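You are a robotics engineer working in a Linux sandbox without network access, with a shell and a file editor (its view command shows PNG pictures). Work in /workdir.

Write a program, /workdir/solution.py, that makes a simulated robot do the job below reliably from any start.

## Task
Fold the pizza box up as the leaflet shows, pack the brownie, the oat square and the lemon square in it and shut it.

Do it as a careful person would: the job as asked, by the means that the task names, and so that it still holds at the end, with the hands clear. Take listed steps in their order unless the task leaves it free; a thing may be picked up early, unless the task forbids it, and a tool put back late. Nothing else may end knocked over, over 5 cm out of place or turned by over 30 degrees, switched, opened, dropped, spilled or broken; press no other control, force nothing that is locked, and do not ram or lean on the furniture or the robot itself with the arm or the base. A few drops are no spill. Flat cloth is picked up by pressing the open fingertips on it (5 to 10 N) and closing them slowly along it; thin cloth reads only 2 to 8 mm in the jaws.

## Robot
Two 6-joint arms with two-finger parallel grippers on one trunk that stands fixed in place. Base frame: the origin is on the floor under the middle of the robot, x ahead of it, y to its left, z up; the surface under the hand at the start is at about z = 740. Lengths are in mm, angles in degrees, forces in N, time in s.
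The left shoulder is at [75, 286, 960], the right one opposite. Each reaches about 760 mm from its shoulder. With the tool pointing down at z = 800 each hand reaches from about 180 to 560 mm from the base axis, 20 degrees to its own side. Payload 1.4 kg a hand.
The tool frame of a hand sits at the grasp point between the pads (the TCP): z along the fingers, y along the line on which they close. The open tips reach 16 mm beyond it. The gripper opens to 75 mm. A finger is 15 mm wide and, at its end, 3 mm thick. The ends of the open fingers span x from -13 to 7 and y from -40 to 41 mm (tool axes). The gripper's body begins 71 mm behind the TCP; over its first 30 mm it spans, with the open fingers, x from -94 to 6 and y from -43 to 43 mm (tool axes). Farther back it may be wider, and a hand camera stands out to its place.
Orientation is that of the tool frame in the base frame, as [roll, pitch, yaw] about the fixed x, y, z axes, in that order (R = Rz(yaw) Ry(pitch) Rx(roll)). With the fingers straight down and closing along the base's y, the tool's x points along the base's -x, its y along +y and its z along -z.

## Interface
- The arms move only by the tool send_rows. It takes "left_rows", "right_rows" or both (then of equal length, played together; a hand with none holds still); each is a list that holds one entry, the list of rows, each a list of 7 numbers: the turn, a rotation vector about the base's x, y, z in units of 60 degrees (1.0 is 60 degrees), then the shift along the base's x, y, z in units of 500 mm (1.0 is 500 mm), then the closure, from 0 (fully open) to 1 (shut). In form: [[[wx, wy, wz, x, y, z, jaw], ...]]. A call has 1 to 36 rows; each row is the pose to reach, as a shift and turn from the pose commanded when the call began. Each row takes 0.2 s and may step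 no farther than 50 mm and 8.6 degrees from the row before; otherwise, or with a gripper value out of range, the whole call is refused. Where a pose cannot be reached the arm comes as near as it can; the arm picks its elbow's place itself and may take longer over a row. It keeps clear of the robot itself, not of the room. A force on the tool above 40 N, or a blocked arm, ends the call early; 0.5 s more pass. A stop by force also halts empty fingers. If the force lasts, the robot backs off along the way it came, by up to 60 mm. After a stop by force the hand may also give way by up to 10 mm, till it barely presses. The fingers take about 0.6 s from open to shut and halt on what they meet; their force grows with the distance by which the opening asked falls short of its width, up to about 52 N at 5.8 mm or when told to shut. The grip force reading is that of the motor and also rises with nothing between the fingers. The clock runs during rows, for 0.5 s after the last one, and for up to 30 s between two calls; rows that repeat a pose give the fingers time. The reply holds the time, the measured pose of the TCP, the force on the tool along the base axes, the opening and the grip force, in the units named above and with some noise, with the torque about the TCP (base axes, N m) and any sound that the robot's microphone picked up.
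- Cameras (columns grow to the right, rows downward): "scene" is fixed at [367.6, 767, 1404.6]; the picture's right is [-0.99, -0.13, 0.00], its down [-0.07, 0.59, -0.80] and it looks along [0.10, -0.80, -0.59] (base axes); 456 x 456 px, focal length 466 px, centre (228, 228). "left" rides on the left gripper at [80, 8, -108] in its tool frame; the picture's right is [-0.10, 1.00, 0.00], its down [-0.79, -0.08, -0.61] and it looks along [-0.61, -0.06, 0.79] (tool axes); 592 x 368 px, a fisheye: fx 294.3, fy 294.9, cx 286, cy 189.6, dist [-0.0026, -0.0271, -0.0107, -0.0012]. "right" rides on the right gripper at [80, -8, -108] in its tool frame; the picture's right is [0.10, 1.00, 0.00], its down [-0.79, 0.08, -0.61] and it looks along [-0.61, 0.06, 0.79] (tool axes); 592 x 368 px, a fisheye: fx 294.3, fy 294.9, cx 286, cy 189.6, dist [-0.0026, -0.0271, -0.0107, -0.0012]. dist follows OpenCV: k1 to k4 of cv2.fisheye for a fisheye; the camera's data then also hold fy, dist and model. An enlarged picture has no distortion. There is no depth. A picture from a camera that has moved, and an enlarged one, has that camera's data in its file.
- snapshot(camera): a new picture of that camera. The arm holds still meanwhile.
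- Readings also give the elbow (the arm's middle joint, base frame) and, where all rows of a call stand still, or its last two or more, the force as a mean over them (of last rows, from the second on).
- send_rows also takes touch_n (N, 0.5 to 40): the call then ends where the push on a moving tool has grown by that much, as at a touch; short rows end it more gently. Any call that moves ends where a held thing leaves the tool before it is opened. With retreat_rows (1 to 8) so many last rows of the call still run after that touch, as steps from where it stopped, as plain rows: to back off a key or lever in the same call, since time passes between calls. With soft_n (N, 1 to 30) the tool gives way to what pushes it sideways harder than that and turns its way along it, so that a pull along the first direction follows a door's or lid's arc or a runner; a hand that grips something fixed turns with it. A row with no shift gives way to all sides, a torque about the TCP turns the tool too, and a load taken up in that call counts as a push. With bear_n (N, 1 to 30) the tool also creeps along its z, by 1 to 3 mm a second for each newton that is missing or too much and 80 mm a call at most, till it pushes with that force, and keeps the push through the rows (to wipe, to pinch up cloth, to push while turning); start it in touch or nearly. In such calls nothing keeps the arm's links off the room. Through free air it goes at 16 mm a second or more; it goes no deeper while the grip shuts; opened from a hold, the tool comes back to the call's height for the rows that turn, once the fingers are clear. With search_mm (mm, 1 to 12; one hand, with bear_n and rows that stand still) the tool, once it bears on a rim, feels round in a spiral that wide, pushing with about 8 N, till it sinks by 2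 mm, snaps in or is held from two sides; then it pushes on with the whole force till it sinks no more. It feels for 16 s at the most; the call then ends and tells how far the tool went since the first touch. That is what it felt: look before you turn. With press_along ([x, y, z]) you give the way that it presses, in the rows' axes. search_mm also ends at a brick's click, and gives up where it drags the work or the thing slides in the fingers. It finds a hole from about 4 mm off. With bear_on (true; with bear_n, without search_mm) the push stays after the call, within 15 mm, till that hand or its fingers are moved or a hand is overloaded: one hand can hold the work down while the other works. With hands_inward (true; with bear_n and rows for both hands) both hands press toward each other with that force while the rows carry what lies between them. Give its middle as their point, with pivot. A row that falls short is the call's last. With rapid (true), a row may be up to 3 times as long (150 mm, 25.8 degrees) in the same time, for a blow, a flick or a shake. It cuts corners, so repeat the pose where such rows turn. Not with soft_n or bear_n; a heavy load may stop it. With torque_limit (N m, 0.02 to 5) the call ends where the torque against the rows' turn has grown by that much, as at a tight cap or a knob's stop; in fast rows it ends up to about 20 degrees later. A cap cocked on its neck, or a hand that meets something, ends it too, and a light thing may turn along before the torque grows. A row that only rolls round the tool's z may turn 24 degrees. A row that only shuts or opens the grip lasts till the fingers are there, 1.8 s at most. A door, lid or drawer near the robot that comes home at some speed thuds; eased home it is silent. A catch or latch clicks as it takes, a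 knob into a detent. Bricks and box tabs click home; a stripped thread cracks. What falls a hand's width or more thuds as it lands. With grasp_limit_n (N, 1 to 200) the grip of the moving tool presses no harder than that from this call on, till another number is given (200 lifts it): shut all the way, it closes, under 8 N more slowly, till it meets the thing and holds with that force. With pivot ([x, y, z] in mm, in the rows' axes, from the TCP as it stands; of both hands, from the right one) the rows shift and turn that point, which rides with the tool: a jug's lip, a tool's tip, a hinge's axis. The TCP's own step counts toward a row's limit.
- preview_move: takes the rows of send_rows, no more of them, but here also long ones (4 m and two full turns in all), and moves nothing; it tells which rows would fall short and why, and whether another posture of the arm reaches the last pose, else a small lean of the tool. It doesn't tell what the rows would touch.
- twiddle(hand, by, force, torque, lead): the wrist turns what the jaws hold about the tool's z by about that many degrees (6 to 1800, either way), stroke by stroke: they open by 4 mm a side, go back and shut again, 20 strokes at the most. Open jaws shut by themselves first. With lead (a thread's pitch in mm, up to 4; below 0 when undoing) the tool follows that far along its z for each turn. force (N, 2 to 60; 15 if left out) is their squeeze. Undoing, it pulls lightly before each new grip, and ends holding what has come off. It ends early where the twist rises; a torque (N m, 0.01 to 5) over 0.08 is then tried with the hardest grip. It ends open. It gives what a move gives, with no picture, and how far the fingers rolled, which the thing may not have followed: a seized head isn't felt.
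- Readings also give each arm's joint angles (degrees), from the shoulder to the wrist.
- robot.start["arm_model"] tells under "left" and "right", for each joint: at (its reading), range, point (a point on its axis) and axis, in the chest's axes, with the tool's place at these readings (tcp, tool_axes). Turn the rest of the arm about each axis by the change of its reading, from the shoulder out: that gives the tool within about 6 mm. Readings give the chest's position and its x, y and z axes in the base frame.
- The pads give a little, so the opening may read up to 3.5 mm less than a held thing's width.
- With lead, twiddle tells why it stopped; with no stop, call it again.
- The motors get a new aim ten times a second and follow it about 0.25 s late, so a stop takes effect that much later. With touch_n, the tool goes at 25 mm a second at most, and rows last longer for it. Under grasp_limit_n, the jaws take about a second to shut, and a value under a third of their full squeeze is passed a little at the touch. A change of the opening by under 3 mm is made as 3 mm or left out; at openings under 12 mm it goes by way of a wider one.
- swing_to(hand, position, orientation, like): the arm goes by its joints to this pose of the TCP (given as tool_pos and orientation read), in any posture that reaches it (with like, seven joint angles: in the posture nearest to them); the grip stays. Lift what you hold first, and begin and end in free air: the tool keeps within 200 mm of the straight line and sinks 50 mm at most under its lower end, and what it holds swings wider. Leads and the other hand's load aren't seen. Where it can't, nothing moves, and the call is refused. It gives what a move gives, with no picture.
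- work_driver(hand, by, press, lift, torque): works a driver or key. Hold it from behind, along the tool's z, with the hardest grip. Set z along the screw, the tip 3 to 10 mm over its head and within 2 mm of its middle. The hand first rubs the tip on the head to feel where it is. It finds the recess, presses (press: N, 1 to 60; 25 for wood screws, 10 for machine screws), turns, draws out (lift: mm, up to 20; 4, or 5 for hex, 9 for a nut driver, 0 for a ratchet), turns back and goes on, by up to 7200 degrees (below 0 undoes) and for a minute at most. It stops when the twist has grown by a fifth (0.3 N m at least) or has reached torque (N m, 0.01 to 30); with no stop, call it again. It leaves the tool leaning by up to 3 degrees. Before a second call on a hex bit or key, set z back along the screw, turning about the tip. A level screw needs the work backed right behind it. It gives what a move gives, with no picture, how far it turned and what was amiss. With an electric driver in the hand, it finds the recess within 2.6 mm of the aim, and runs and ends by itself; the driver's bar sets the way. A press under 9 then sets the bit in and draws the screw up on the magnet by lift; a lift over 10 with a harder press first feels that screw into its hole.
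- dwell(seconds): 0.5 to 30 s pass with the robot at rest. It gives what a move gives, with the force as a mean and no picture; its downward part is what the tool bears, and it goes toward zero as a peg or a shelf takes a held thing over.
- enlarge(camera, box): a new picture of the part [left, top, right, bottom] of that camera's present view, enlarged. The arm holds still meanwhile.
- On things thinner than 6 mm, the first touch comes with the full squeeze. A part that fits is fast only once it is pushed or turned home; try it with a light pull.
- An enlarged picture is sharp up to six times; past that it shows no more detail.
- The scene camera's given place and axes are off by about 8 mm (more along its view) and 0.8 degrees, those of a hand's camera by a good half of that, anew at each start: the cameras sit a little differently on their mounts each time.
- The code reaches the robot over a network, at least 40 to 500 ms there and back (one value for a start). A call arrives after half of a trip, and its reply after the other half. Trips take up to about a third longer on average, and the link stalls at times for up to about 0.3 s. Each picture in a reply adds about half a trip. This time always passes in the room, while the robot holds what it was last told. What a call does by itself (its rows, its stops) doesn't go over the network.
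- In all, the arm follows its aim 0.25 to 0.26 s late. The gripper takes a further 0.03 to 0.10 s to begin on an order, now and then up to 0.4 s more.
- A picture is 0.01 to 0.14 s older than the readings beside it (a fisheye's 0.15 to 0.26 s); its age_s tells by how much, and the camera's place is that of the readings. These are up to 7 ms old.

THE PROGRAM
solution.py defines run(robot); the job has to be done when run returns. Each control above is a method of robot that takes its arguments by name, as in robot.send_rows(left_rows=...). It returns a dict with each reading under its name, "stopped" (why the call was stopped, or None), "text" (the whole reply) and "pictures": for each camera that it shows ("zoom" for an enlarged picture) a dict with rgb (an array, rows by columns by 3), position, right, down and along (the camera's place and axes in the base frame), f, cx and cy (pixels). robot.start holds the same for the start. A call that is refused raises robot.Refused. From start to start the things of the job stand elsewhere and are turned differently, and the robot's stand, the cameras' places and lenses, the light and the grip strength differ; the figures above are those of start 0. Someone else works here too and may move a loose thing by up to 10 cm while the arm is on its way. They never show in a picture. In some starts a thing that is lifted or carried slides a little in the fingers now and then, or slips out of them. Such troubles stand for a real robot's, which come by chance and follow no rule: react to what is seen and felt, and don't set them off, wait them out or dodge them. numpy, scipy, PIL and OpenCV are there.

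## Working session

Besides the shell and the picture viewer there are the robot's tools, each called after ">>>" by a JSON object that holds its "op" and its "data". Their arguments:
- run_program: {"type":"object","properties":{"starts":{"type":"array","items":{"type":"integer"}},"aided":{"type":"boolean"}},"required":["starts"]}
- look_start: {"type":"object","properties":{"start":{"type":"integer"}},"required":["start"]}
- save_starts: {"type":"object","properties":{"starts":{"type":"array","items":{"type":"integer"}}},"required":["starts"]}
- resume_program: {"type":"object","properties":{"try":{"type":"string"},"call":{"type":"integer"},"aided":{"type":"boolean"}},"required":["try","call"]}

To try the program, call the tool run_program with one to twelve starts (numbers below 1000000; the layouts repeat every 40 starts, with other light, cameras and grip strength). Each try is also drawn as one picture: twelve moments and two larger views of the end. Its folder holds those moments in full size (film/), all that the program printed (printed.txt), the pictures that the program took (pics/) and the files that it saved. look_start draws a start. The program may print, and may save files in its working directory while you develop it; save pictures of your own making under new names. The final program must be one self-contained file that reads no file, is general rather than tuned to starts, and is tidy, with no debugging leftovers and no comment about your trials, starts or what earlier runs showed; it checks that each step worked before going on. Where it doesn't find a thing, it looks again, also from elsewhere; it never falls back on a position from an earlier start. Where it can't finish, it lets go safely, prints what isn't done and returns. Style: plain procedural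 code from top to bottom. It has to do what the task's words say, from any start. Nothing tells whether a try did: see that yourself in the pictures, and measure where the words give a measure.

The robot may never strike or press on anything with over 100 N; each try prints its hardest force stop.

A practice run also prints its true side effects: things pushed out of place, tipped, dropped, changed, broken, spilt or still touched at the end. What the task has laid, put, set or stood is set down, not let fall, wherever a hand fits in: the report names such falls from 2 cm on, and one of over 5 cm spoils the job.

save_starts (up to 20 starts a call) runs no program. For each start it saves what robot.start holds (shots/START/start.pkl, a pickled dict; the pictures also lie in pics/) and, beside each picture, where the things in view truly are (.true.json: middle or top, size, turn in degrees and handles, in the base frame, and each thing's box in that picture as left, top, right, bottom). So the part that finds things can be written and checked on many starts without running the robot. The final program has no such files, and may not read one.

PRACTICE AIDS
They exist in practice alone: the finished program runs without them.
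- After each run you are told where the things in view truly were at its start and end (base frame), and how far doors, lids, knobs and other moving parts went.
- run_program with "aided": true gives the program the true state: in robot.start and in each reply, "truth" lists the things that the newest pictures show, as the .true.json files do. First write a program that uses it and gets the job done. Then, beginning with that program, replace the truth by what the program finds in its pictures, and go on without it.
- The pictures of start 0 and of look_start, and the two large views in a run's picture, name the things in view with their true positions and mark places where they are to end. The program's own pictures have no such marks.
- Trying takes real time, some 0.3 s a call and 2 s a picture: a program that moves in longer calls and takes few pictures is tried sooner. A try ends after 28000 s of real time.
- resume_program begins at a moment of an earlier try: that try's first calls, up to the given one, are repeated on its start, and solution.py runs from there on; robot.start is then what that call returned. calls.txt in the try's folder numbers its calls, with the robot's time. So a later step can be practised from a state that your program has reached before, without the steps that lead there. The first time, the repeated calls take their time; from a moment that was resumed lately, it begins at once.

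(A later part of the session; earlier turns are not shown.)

```bash
cd /workdir && wc -l src/*.py && cat dev/mk.sh && cat tmp/main.py
```

```text
  327 src/a_arm.py
  260 src/b_box.py
  256 src/c_see.py
  163 src/d_look.py
  447 src/e_fold.py
  270 src/f_pack.py
   47 src/g_run.py
  146 src/z_dev.py
 1916 total
ctx8 (17:45): base error model, wall-clamp drag, plan W written (dev/ed.py = sub/cut helpers for editing src). Run 059 = first whole aided run with W.
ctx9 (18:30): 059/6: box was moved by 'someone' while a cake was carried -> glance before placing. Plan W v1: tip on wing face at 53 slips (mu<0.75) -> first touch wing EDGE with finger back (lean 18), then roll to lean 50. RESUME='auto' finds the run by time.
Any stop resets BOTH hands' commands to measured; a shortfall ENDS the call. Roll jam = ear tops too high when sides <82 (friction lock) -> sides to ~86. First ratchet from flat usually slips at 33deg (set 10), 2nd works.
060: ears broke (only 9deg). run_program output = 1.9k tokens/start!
#!/bin/bash
cd /workdir; cat src/[a-y]_*.py src/z_dev.py tmp/main.py > solution.py
LAST=7;TMAX=1500
```

```bash
cd /workdir && cat src/a_arm.py src/b_box.py
```

```text
"""Fold the pizza box as its leaflet shows, pack the three cakes in it and shut it.

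Lengths are in mm, forces in N. The box frame has its origin on the table under the middle of the
box's floor, x across the box and y toward the lid.
"""
import re
from contextlib import suppress
from itertools import product

import cv2
import numpy as np
from scipy.ndimage import map_coordinates
from scipy.optimize import least_squares
from scipy.spatial import cKDTree
from scipy.spatial.transform import Rotation

HANDS = ('left', 'right')
OTHER = {'left': 'right', 'right': 'left'}
SIGN = {'left': 1, 'right': -1}
TABLE = 740.0
X_AXIS, Y_AXIS, UP = np.eye(3)
DOWN = np.diag([-1.0, 1.0, -1.0])
S = {}  # what is known just now: the robot, its arms, the box and the room round it


class Setback(Exception):
    """A move or a step did not go as planned."""


class Unfinished(Exception):
    """The job cannot be taken further."""


def sind(a):
    return np.sin(np.radians(a))


def cosd(a):
    return np.cos(np.radians(a))


def norm(v):
    return np.linalg.norm(v, axis=-1)


def rot(w):
    w = np.asarray(w, float)
    return Rotation.from_rotvec(w.reshape(-1, 3)).as_matrix().reshape(w.shape[:-1] + (3, 3))


def turn(axis, degrees):
    return rot(np.radians(np.asarray(degrees, float))[..., None] * axis)


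def rotvec(R):
    return Rotation.from_matrix(R.reshape(-1, 3, 3)).as_rotvec().reshape(R.shape[:-1])


def times(R, v):
    return (R @ np.asarray(v, float)[..., None])[..., 0]


def inverse(R):
    return np.swapaxes(R, -1, -2)


# ---------------------------------------------------------------- the arms

Q_ZERO = np.radians([0, 0, 90, 0, 90, 0])
Q_LOW = np.radians([-148, -88, 2, -88, 2, -118])
Q_HIGH = np.radians([173, 118, 175, 88, 178, 118])
JOINTS = np.array([[60, 0, 919.1], [80, 0, 960], [80, 0, 1224], [325, 0, 1284], [399, 0, 1284], [434.3, 0, 1284]])
TCP = np.array([565.3, 0, 1240])
TOOL = np.array([[0, 0, 1.0], [0, 1, 0], [-1, 0, 0]])
TIP = np.array([0, 0, 14.0])  # the fingertips in the tool frame
MASSES = [(1, 1.24, (80, 0, 1092)), (2, 0.85, (202.5, 0, 1254)), (3, 0.46, (362, 0, 1284)),
          (4, 0.35, (434.3, 0, 1284)), (5, 0.7, (480.3, 0, 1280))]  # link, kg, place
STIFFNESS = np.array([80, 80, 80, 10, 10, 10.0])  # N m per radian
FRICTION = np.radians([0.45, 0.85, 0.55, 0.3, 0.45, 0.45])  # how far the joints trail their command
LASH = np.array([0.185, 0.03, 0.05, 0.05, 0.04, 0.08])  # how far they trail their reading, degrees
Q_USUAL = np.radians([20, 25, 85, 70, 90, 0])
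# Errors of an arm, as expected and their spread. Rows: the joints' offsets, their bend per N m of weight, their play
# under it and their drift per radian (degrees); the shift and turn of the camera on its mount, and of the arm's foot.
ERRORS = np.array([[0, 0.7, -0.3, 0, 0, 0], [0, 0, 0.22, 0, 0, 0], [0, 0, 0, 0.2, 0.05, 0.35],
                   [0, 0, -0.4, -0.55, -0.4, 0], [0, 0, 0, 0, 0, 0], [5, 0, -2.5, 0, -1.2, 0]])
ERROR_SPREAD = np.array([[0.7, 0.7, 0.7, 2, 2, 2], [0, 0, 0.03, 0, 0.3, 0], [0, 0, 0, 0.2, 0, 0.3],
                         [0.3, 0.3, 0.3, 0.3, 0.3, 0.3], [3, 3, 4, 0.35, 0.35, 0.35], [15, 8, 5, 0.4, 0.6, 0]])
AS_READ = 0 * ERRORS  # the arm as the robot takes it to be


def foot(hand, errors=None):
    """Turn and shift that take an arm to its place on the trunk."""
    shift, tilt = np.split((S['errors'][hand] if errors is None else errors)[5], 2)
    R, pivot = rot(np.radians(tilt)), np.array([60, 0, 900])
    return R, pivot - R @ pivot + shift + [0, 300 * SIGN[hand], 0]


def links(hand, q, errors=None):
    """Turn and shift of each link, and the point and direction of each joint's axis."""
    s = SIGN[hand]
    axes = np.array([[0, 0, -s], [0, 1, 0], [0, 1, 0], [0, 1, 0], [0, 0, s], [-s, 0, 0]], float)
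    turns, (R, t), out = rot((q - Q_ZERO)[..., None] * axes), foot(hand, errors), []
    for i in range(6):
        point = R @ JOINTS[i] + t + 0 * q[..., :3]
        R = R @ turns[..., i, :, :]
        t = point - R @ JOINTS[i]
        out.append((R, t, point, R @ axes[i]))
    return out


def forward(hand, q, errors=None):
    R, t = links(hand, q, errors)[5][:2]
    return R @ TCP + t, R @ TOOL


def backward(hand, p, R, errors=None):
    """Joint angles for a tool pose, and their margin to the limits in degrees (below 0: out of reach)."""
    s, (R0, t0) = SIGN[hand], foot(hand, errors)
    c = (p + R @ [-44, 0, -166.3] - t0) @ R0 - [60, 0, 960]
    az = np.arctan2(c[..., 1], c[..., 0])
    ca, sa = np.cos(az)[..., None], np.sin(az)[..., None]
    M = R0.T @ R @ TOOL.T
    m0, m1 = ca * M[..., 0, :] + sa * M[..., 1, :], ca * M[..., 1, :] - sa * M[..., 0, :]
    pitch = (np.arctan2(-M[..., 2, 0], m0[..., 0]) + np.pi / 2) % (2 * np.pi) - np.pi / 2
    r, z = np.hypot(c[..., 0], c[..., 1]) - 20 - 74 * np.cos(pitch), c[..., 2] + 74 * np.sin(pitch)
    d = np.hypot(r, z)
    upper = np.arctan2(r, z) - np.arccos(np.clip((264 ** 2 + d * d - 252.24 ** 2) / (528 * d), -1, 1))
    fore = np.arctan2(r - 264 * np.sin(upper), z - 264 * np.cos(upper)) % (2 * np.pi) - np.radians(76.24)
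    q = np.stack([-s * az, upper, fore - upper + np.pi / 2, pitch - fore,
                  np.pi / 2 + s * np.arcsin(np.clip(m1[..., 0], -1, 1)), -s * np.arctan2(-m1[..., 2], m1[..., 1])], -1)
    return q, np.minimum(np.degrees(np.minimum(q - Q_LOW, Q_HIGH - q)).min(-1), (514 - d) / 2)


def torques(L, point, force):
    """Joint torques (N m) of a force at a point."""
    return np.stack([(np.cross(axis, point - at) * force).sum(-1) for _, _, at, axis in L], -1) / 1000


def weight_torques(hand, q):
    L = links(hand, q)
    return sum(torques(L, L[i][0] @ c + L[i][1], -9.81 * m * UP) * (np.arange(6) <= i) for i, m, c in MASSES)


def misreading(hand, q, lag=0.0, errors=None, tau=None):
    """True minus read joint angles; `lag` is how far the readings are behind their command, `tau` the load."""
    offset, bend, play, drift = (S['errors'][hand] if errors is None else errors)[:4]
    tau = weight_torques(hand, q) if tau is None else tau
    return np.radians(offset + bend * tau + play * np.tanh(tau / 0.05) + drift * (q - Q_USUAL) - LASH * np.tanh(lag / 0.0026))


def read_joints(hand):
    R = Rotation.from_euler('xyz', S['reply'][hand + '_orientation'], degrees=True).as_matrix()
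    return backward(hand, np.array(S['reply'][hand + '_tool_pos']), R, AS_READ)[0]


def true_joints(hand):
    q = read_joints(hand)
    lag = S[hand]['sent'] - q
    return q + misreading(hand, q, lag, tau=weight_torques(hand, q) - STIFFNESS * lag * S[hand]['F'].any())


def opening(hand):
    return S['reply'][hand + '_gripper_width']


def take_over(hand, w):
    """Go on from where the arm is read to be."""
    q = read_joints(hand)
    S[hand] = dict(sent=q, aim=q + misreading(hand, q), lead=np.zeros(6), w=w, F=np.zeros(3), off=np.zeros(3), adrift=True)


# ---------------------------------------------------------------- moving

def pose(p, R, w=None, off=TIP, F=(0, 0, 0), n=0):
    """A waypoint: the tool's point `off` is at p and pushes with F; the jaws are w apart; n rows lead there."""
    return dict(p=np.array(p, float), R=R, w=w, off=np.array(off, float), F=np.array(F, float), n=n)


def shifted(k, by, **changes):
    return dict(k, p=k['p'] + by, **changes)


def sided(s, way):
    """A way as it is (s = 1), or its mirror image across the box for the other hand (s = -1)."""
    M, N = np.diag([s, 1, 1]), np.diag([1, s, 1])
    return [dict(k, p=M @ k['p'], R=M @ k['R'] @ N, off=N @ k['off'], F=M @ k['F']) for k in way]


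def leaning(tilt, pitch, spin=180):
    """A tool turned about the upright, then leant toward the box's right and toward its front."""
    return turn(X_AXIS, tilt) @ turn(Y_AXIS, pitch) @ turn(UP, spin) @ DOWN


def on_box(way):
    c, R = S['place']
    return [dict(k, p=c + R @ k['p'], R=R @ k['R'], F=R @ k['F']) for k in way]


def tool_poses(way):
    return np.array([k['p'] - k['R'] @ k['off'] for k in way]), np.array([k['R'] for k in way])


def call(control, **arguments):
    """Use one of the robot's controls, and count the clicks that are heard meanwhile."""
    reply = getattr(S['robot'], control)(**arguments)
    S['clicks'] += reply['text'].count('click')
    return reply


def send(jobs, resumes=3, **options):
    """Play rows of joint targets and openings, for one hand or both. Card that leaves the jaws does not end them."""
    parts, tables = 0, {}
    for hand, rows in jobs.items():
        Q = np.vstack([S[hand]['sent'], rows[:, :6]])
        p, R = forward(hand, Q)
        parts = np.max([parts + 0 * rows[:, 0], norm(np.diff(p, axis=0)) / 44,
                        np.degrees(norm(rotvec(R[1:] @ inverse(R[:-1])))) / 7.8,
                        np.degrees(abs(np.diff(Q, axis=0))).max(1) / (5.5 if norm(S[hand]['F']) > 6 else 11)], 0)
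    steps = np.concatenate([i + np.arange(1, m + 1) / m for i, m in enumerate(parts.astype(int) + 1)])
    fine = {hand: np.array([np.interp(steps, range(len(rows) + 1), np.r_[first, column]) for first, column
                            in zip(S[hand]['sent'], rows.T)] + [rows[np.ceil(steps - 1e-6).astype(int) - 1, 6]]).T
            for hand, rows in jobs.items()}
    for first in range(0, len(steps), 36):
        for hand in jobs:
            chunk = fine[hand][first:first + 36]
            (p0, R0), (p, R) = forward(hand, S[hand]['sent'], AS_READ), forward(hand, chunk[:, :6], AS_READ)
            table = np.c_[np.degrees(rotvec(R @ R0.T)) / 60, (p - p0) / 500, np.clip(1 - chunk[:, 6] / 75, 0, 1)]
            tables[hand + '_rows'] = [table.tolist()]
            S[hand].update(sent=chunk[-1, :6], w=chunk[-1, 6])
        S['reply'] = reply = call('send_rows', **options, **tables)
        short = re.search(r'\(row (\d+): ([^;]*); short by', reply['text'])
        if reply['stopped'] and 'held thing' in reply['stopped'] and resumes:
            row = min(first + int(re.search(r'\d+', reply['stopped'])[0]), len(steps) - 1)
            pressing = {hand: np.r_[S[hand]['sent'], S[hand]['w']][None] for hand in HANDS
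                        if hand not in jobs and S[hand]['F'].any()}
            for hand in HANDS:
                S[hand].update(sent=read_joints(hand), adrift=True)
            if pressing:
                send(pressing)
            return send({hand: rows[row:] for hand, rows in fine.items()}, resumes - 1, **options)
        if reply['stopped'] or short:
            for hand in HANDS if reply['stopped'] else jobs:
                take_over(hand, 0 if S[hand]['w'] == 0 else opening(hand))
                if not reply['stopped']:
                    S[hand]['sent'] = fine[hand][first + int(short[1]) - 1, :6]
            S['margin'] = min(S['margin'] + 4 * ('body' in reply['text']), 18)
            raise Setback(reply['stopped'] or short[2])


def swing_true(hand):
    """After a stop or a shortfall, make the arm's command the one that is kept here."""
    p, R = forward(hand, S[hand]['sent'], AS_READ)
    try:
        S['reply'] = call(
            'swing_to', hand=hand, position=p.tolist(), like=list(S['reply'][hand + '_joint angles']),
            orientation=Rotation.from_matrix(R).as_euler('xyz', degrees=True).tolist())
        S[hand]['adrift'] = False
    except S['robot'].Refused as refusal:
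        print('Refused:', refusal)


def follow(jobs, wait=0, **options):
    """Take the arms through true joint angles, allowing for misreading and friction."""
    rows = {}
    for hand, (Q, W, push) in jobs.items():
        arm, lead = S[hand], []
        for step in np.diff(np.vstack([arm['aim'], Q]), axis=0):
            arm['lead'] = np.clip(arm['lead'] + 3 * step, -FRICTION, FRICTION)
            lead.append(arm['lead'])
        aims = np.c_[np.clip(Q - misreading(hand, Q) + lead + push, Q_LOW + 0.02, Q_HIGH - 0.02), W]
        rows[hand], arm['aim'] = np.vstack([aims] + [aims[-1]] * wait), Q[-1]
    send(rows, **options)


def overshoot(hand, Q, point, force):
    """How far the soft joints must be aimed beyond Q to push with that force."""
    push = torques(links(hand, Q), point, force) / STIFFNESS
    return push * np.minimum(1, 76 / (norm(forward(hand, Q + push)[0] - forward(hand, Q)[0]) + 1e-9))[..., None]


def straight(hand, way, step, swing):
    """Joint angles, openings and pushes that lead straight from waypoint to waypoint."""
    arm, rows = S[hand], []
    (p, R), w, F, off = forward(hand, arm['aim']), arm['w'], arm['F'], arm['off']
    for k in way:
        start, v = p + R @ k['off'], rotvec(k['R'] @ R.T)
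        far = max(norm(k['p'] - start), norm(k['p'] - k['R'] @ k['off'] - p))
        n = k['n'] or int(max(far / step, np.degrees(norm(v)) / swing, norm(k['F'] - F) / 3.5)) + 1
        w = w if k['w'] is None else k['w']
        for t in np.arange(1, n + 1) / n:
            Rt, c = rot(v * t) @ R, start + (k['p'] - start) * t
            rows.append((c - Rt @ k['off'], Rt, w, c + Rt @ (off - k['off']) * (1 - t), F + (k['F'] - F) * t))
        p, R, F, off = rows[-1][0], rows[-1][1], k['F'], k['off']
    P, R, W, touch, forces = (np.array(column) for column in zip(*rows))
    Q, margin = backward(hand, P, R)
    if margin.min() < -1:
        raise Setback('a pose is beyond the %s arm' % hand)
    return Q, W, overshoot(hand, Q, touch, forces)


def move_hands(ways, step=30, swing=6.5, **options):
    follow({hand: straight(hand, way, step, swing) for hand, way in ways.items()}, **options)
    for hand, way in ways.items():
        S[hand].update(F=way[-1]['F'], off=way[-1]['off'])


def move(hand, way, **options):
    move_hands({hand: way}, **options)


def work(hand, way, **options):
    move(hand, on_box(way), **options)


def fingertips(hand):
    p, R = forward(hand, true_joints(hand))
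    return p + R @ TIP


def pushing(hand):
    """The force with which the tool pushes, from how far the joints stay behind their command."""
    q, trust = read_joints(hand), 1 / np.array([0.4, 1.3, 0.8, 0.1, 0.08, 0.08])
    p, R = forward(hand, q)
    J = torques(links(hand, q), p + R @ S[hand]['off'], np.eye(3)).T
    return np.linalg.lstsq(J * trust[:, None], STIFFNESS * (S[hand]['sent'] - q) * trust, rcond=None)[0]


# ---------------------------------------------------------------- the box

def mirrored(half):
    return half + [(-x, y) for x, y in half[::-1]]


def flipped(s, outline):
    return [(s * x, y) for x, y in outline]


# Each panel: its parent, a point of its crease, the way out from there and its outline, all as it lies flat.
PANELS = {'floor': (None, (0, 0), (0, 1), mirrored([(76.5, 81.6), (76.5, -81.6)])),
          'front wall': ('floor', (0, -81.6), (0, -1), mirrored([(76.3, -81.6), (76.3, -128.6)])),
          'wall top': ('front wall', (0, -128.6), (0, -1), mirrored([(72.4, -128.6), (72, -135.3)])),
          'inner wall': ('wall top', (0, -135.3), (0, -1), mirrored([(72, -135.3), (69.6, -178.4)])),
          'back wall': ('floor', (0, 81.6), (0, 1), mirrored([(75.5, 128.9), (75.5, 81.6)])),
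          'lid': ('back wall', (0, 128.9), (0, 1), mirrored([(72, 280.4), (72, 128.9)])),
          'lid flap': ('lid', (0, 280.4), (0, 1), mirrored([(54.8, 318.5), (66.4, 280.4)]))}
LATCHED = {'front wall': 89.4, 'wall top': 84, 'inner wall': 96, 'left side': 89.5, 'right side': 89.5,
           'left front ear': 90, 'right front ear': 90}  # the angles that the tabs in their slots fix
SIDE = {-1: 'left', 1: 'right'}
for s, name in SIDE.items():
    PANELS[name + ' side'] = ('floor', (76.5 * s, 0), (s, 0), flipped(
        s, [(76.5, 78.25), (121.9, 78.25), (121.9, -78.25), (76.5, -78.25)]))
    PANELS[name + ' front ear'] = (name + ' side', (0, -78.25), (0, -1), flipped(
        s, [(78.6, -78.25), (119.9, -78.25), (119.8, -117.2), (109.6, -136.9), (78.6, -136.9)]))
    PANELS[name + ' back ear'] = (name + ' side', (0, 78.25), (0, 1), flipped(
        s, [(78.7, 78.25), (78.7, 131.9), (110.5, 131.9), (120, 112.4), (120, 78.25)]))
    PANELS[name + ' lid wing'] = ('lid', (72 * s, 0), (s, 0), flipped(
        s, [(72, 273), (109.7, 258.1), (109.8, 176.7), (102.6, 162.3), (94.8, 150), (86.9, 141.1), (79, 135.9),
            (72, 134.2)]))


def panel_frames(angles):
    """Turn and shift that take each panel from flat to its place in the box frame."""
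    frames = {}
    for name, (parent, crease, out, _) in PANELS.items():
        R0, t0 = frames[parent] if parent else (np.eye(3), np.zeros(3))
        crease, R = np.array([*crease, 1.5]), turn(np.array([out[1], -out[0], 0.0]), angles.get(name, 0))
        frames[name] = (R0 @ R, t0 + R0 @ (crease - R @ crease))
    return frames


def spread(outline, step=8):
    """Points all over a panel."""
    P = np.array(outline, 'f4')
    grid = np.mgrid[P[:, 0].min():P[:, 0].max():step, P[:, 1].min():P[:, 1].max():step].reshape(2, -1).T
    points = [p for p in grid if cv2.pointPolygonTest(P, (float(p[0]), float(p[1])), False) > 0]
    for a, b in zip(P, np.roll(P, 1, 0)):
        points += list(np.linspace(a, b, int(norm(b - a) / step) + 2))
    return np.c_[points, np.full(len(points), 1.5)]


PANEL_POINTS = {name: spread(panel[3]) for name, panel in PANELS.items()}


def card_points(angles, skip=()):
    return np.vstack([PANEL_POINTS[name] @ R.T + t for name, (R, t) in panel_frames(angles).items() if name not in skip])


def placed(x, y, yaw):
    return np.array([x, y, TABLE]), turn(UP, yaw)


def yaw_of(R):
    return np.degrees(np.arctan2(R[1, 0], R[0, 0]))


def spot_of(place):
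    return np.array([*place[0][:2], yaw_of(place[1])])


def to_box(p):
    return (p - S['place'][0]) @ S['place'][1]


def from_box(p):
    return np.asarray(p, float) @ S['place'][1].T + S['place'][0]


# ---------------------------------------------------------------- keeping clear

# The arm as balls (x, y, z, radius): a finger and the gripper in the tool frame, the rest on its links.
FINGER = np.array([(0, 2, 8, 6), (-8, 5, -15, 13), (-15, 9, -44, 20), (-50, 10, -50, 15), (-82, 11, -56, 15)], float)
PALM = np.array([(-20, 22, -78, 24), (-68, 22, -78, 24), (-20, -22, -78, 24), (-68, -22, -78, 24), (-44, 0, -105, 32),
                 (-44, 0, -135, 32), (-44, 0, -166, 32), (92, 0, -120, 22), (20, 0, -118, 10), (55, 0, -119, 10)], float)
LIMBS = {3: np.array([(399, 0, 1319, 40), (399, 0, 1349, 44), (325, 0, 1284, 38), (362, 0, 1314, 38)], float),
         2: np.array([(x, 0, 1284, 35) for x in (275, 225, 175, 125, 80)], float),
         1: np.array([(80, 0, z, 40) for z in (1224, 1145, 1066)], float)}
RADII = np.vstack([FINGER, FINGER, PALM, *LIMBS.values()])[:, 3]
CELL, MAP_CORNER, MAP_SHAPE = 4.0, np.array([0, -700.0]), (250, 350)  # the map of the table


def balls(hand, q, w, errors=None):
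    L = links(hand, q, errors)
    R, p = L[5][0] @ TOOL, L[5][0] @ TCP + L[5][1]
    finger = FINGER[:, :3] + np.asarray(w, float)[..., None, None] * [0, 0.5, 0] + 0 * p[..., None, :]
    tool = np.concatenate([finger, finger * [1, -1, 1], PALM[:, :3] + 0 * p[..., None, :]], -2)
    limbs = [B[:, :3] @ inverse(L[i][0]) + L[i][1][..., None, :] for i, B in LIMBS.items()]
    return np.concatenate([tool @ inverse(R) + p[..., None, :]] + limbs, -2)


def aimed_balls(hand, Q, w, push=0):
    """The arm where the robot takes it to be sent."""
    return balls(hand, Q - misreading(hand, Q) + push, w, AS_READ)


def on_map(distances, P):
    cell = np.clip(((P[..., :2] - MAP_CORNER) / CELL + 0.5).astype(int), 0, np.array(MAP_SHAPE) - 1)
    return distances[cell[..., 0], cell[..., 1]]


def off_body(hand, B):
    """Least distance of the balls from the robot's chest and shoulder."""
    d = np.minimum(np.hypot(np.maximum(B[..., 0] - 161, 0), np.maximum(B[..., 2] - 857, 0)),
                   np.hypot(B[..., 0] - 60, B[..., 1] - 300 * SIGN[hand]) - 66)
    return (d - RADII)[..., :-6].min(-1) - S['margin']


def room(B):
    """Least distance of the balls from the table and the things on it."""
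    d = B[..., 2] - TABLE - 3
    d[..., [0, 1, 5, 6]] = 999
    for distances, top in S['things']:
        d = np.minimum(d, np.hypot(on_map(distances, B), np.maximum(B[..., 2] - top, 0)))
    return (d - RADII).min(-1)


def off_card(B, angles=None, skip=()):
    """Least distance of the balls from the panels that stand up."""
    P = card_points(angles or S['angles'], skip)
    P = np.vstack([from_box(P[P[:, 2] > 8]), np.zeros(3)])
    return (np.minimum(cKDTree(P).query(B, distance_upper_bound=120)[0], 120) - RADII).min(-1)


def apart(B, other):
    """Least distance of the balls from those of the other arm, in any of its poses."""
    A, C = B.reshape(-1, 3).astype('f4'), other.reshape(-1, 3).astype('f4')
    d = np.sqrt(np.maximum((A * A).sum(1)[:, None] + (C * C).sum(1) - 2 * A @ C.T, 0))
    d -= np.tile(RADII, len(C) // len(RADII)).astype('f4')
    return (d.min(1).reshape(B.shape[:-1]) - RADII).min(-1)


def arm_now(hand):
    """The arm where it is and where it is aimed."""
    return np.array([balls(hand, S[hand]['aim'], S[hand]['w']), balls(hand, S[hand]['sent'], S[hand]['w'], AS_READ)])


def reach(hand, way):
    """Joint angles, their margins and the balls along a way, and the balls where its forces aim the arm."""
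    P, R = tool_poses(way)
    Q, margin = backward(hand, P, R)
    W = [k['w'] or 0 for k in way]
    push = overshoot(hand, Q, np.array([k['p'] for k in way]), np.array([k['F'] for k in way]))
    return Q, margin, balls(hand, Q, W), aimed_balls(hand, Q, W, push)


def between(points):
    return np.vstack([np.linspace(a, b, int(np.degrees(abs(b - a).max()) / 3.5) + 2)[1:]
                      for a, b in zip(points[:-1], points[1:])])


def raised(hand, p, R, z):
    """Joint angles at the highest place up to z over a pose that the arm reaches."""
    Q, margin = backward(hand, p + np.linspace(0, max(z - p[2], 0), 9)[:, None] * UP, R + np.zeros((9, 1, 1)))
    return Q[max(np.cumprod(margin > 2).sum() - 1, 0)]


def travel(hand, target, wait=0):
    """Go to a waypoint in free air by a route that keeps clear of everything."""
    arm, dice = S[hand], np.random.default_rng(0)
    w = arm['w'] if target['w'] is None else target['w']
    start, end = forward(hand, arm['aim']), (target['p'] - target['R'] @ target['off'], target['R'])
    goal, margin = backward(hand, *end)
    if margin < -1:
        raise Setback('a pose is beyond the %s arm' % hand)
    other, best = arm_now(OTHER[hand]), (-np.inf, None)
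    for attempt in range(160):
        heights = [0, 860, 900, 950][attempt] + np.zeros(2) if attempt < 4 else dice.uniform(800, 1000, 2)
        a, b = raised(hand, *start, heights[0]), raised(hand, *end, heights[1])
        middle = (a + b) / 2 + (attempt > 3) * dice.normal(0, [0.3, 0.35, 0.25, 0.3, 0.25, 0.2])
        Q = between([arm['aim'], a, np.clip(middle, Q_LOW + 0.1, Q_HIGH - 0.1), b, goal])
        B = balls(hand, Q, max(w, arm['w']))
        tips = forward(hand, Q)[0][:, 2] - 14 - TABLE
        clear = np.min([room(B) * 2, off_body(hand, aimed_balls(hand, Q, 75)) * 2, off_card(B) * 1.5,
                        apart(B, other) - 5, tips], 0)
        score = clear.min() - min(clear[0], clear[-1], 30)
        if score > best[0]:
            best = (score, Q)
        if score > -3:
            break
    if best[0] < -20:
        raise Setback('no clear way for the %s arm' % hand)
    p, R = forward(hand, np.vstack([arm['aim'], best[1]]))
    cost = np.cumsum(np.maximum(norm(np.diff(p, axis=0)) / 38, np.degrees(norm(rotvec(R[1:] @ inverse(R[:-1])))) / 7.2))
    at = np.linspace(0, cost[-1], int(cost[-1]) + 2)[1:]
    Q = np.array([np.interp(at, np.r_[0, cost], np.r_[first, column]) for first, column in zip(arm['aim'], best[1].T)]).T
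    arm['F'], arm['off'] = np.zeros(3), target['off']
    follow({hand: (Q, [w] * len(Q), 0)}, wait=wait)
    if arm['adrift']:
        swing_true(hand)


def park(hand):
    """Take a hand out of the way, to its own side of the box."""
    y = np.clip(SIGN[hand] * S['place'][0][1] + 310, 330, 560)
    target = pose([250, y * SIGN[hand], 975], turn(UP, SIGN[hand] * (y - 300) / 6) @ DOWN, 75)
    if norm(fingertips(hand) - target['p']) > 60:
        travel(hand, target)


def lift_off(hand, height=70, w=None):
    """Stop pushing and go straight up."""
    p, R = forward(hand, S[hand]['aim'])
    top = forward(hand, raised(hand, p, R, p[2] + height))[0]
    move(hand, [pose(p + R @ TIP, R, w, n=3), pose(top + R @ TIP, R)])


def recover():
    """After a setback: let go and lift clear."""
    for hand in HANDS:
        for _ in range(3):
            try:
                if fingertips(hand)[2] < 880 or S[hand]['F'].any():
                    lift_off(hand, w=min(opening(hand) + 20, 75) if opening(hand) > 1 else 0)
                if S[hand]['adrift']:
                    swing_true(hand)
                break
            except (Setback, S['robot'].Refused):
                take_over(hand, opening(hand))


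def attempt(action, *arguments):
    """Do something, and tell whether it went through without a setback."""
    try:
        action(*arguments)
        return True
    except (Setback, S['robot'].Refused) as setback:
        print('Setback:', setback)
        recover()
        return False


def merit(hand, way, skip=None, angles=None):
    """How safely the arm goes a way on the box (under 0: not at all), and its balls on it, as reached and as aimed."""
    way = on_box(way)
    margin = backward(hand, *tool_poses(way))[1].min()
    if margin < 0:
        return 4 * margin - 20, None
    _, _, B, aimed = reach(hand, way)
    score = min(4 * margin, 2 * room(B).min(), 2 * off_body(hand, aimed).min())
    if skip is not None and score > 0:
        score = min(score, 3 * off_card(B, angles, skip).min())
    return score, np.stack([B, aimed], 1)


def best_of(plans):
    return max(plans, key=lambda plan: plan[0])
```

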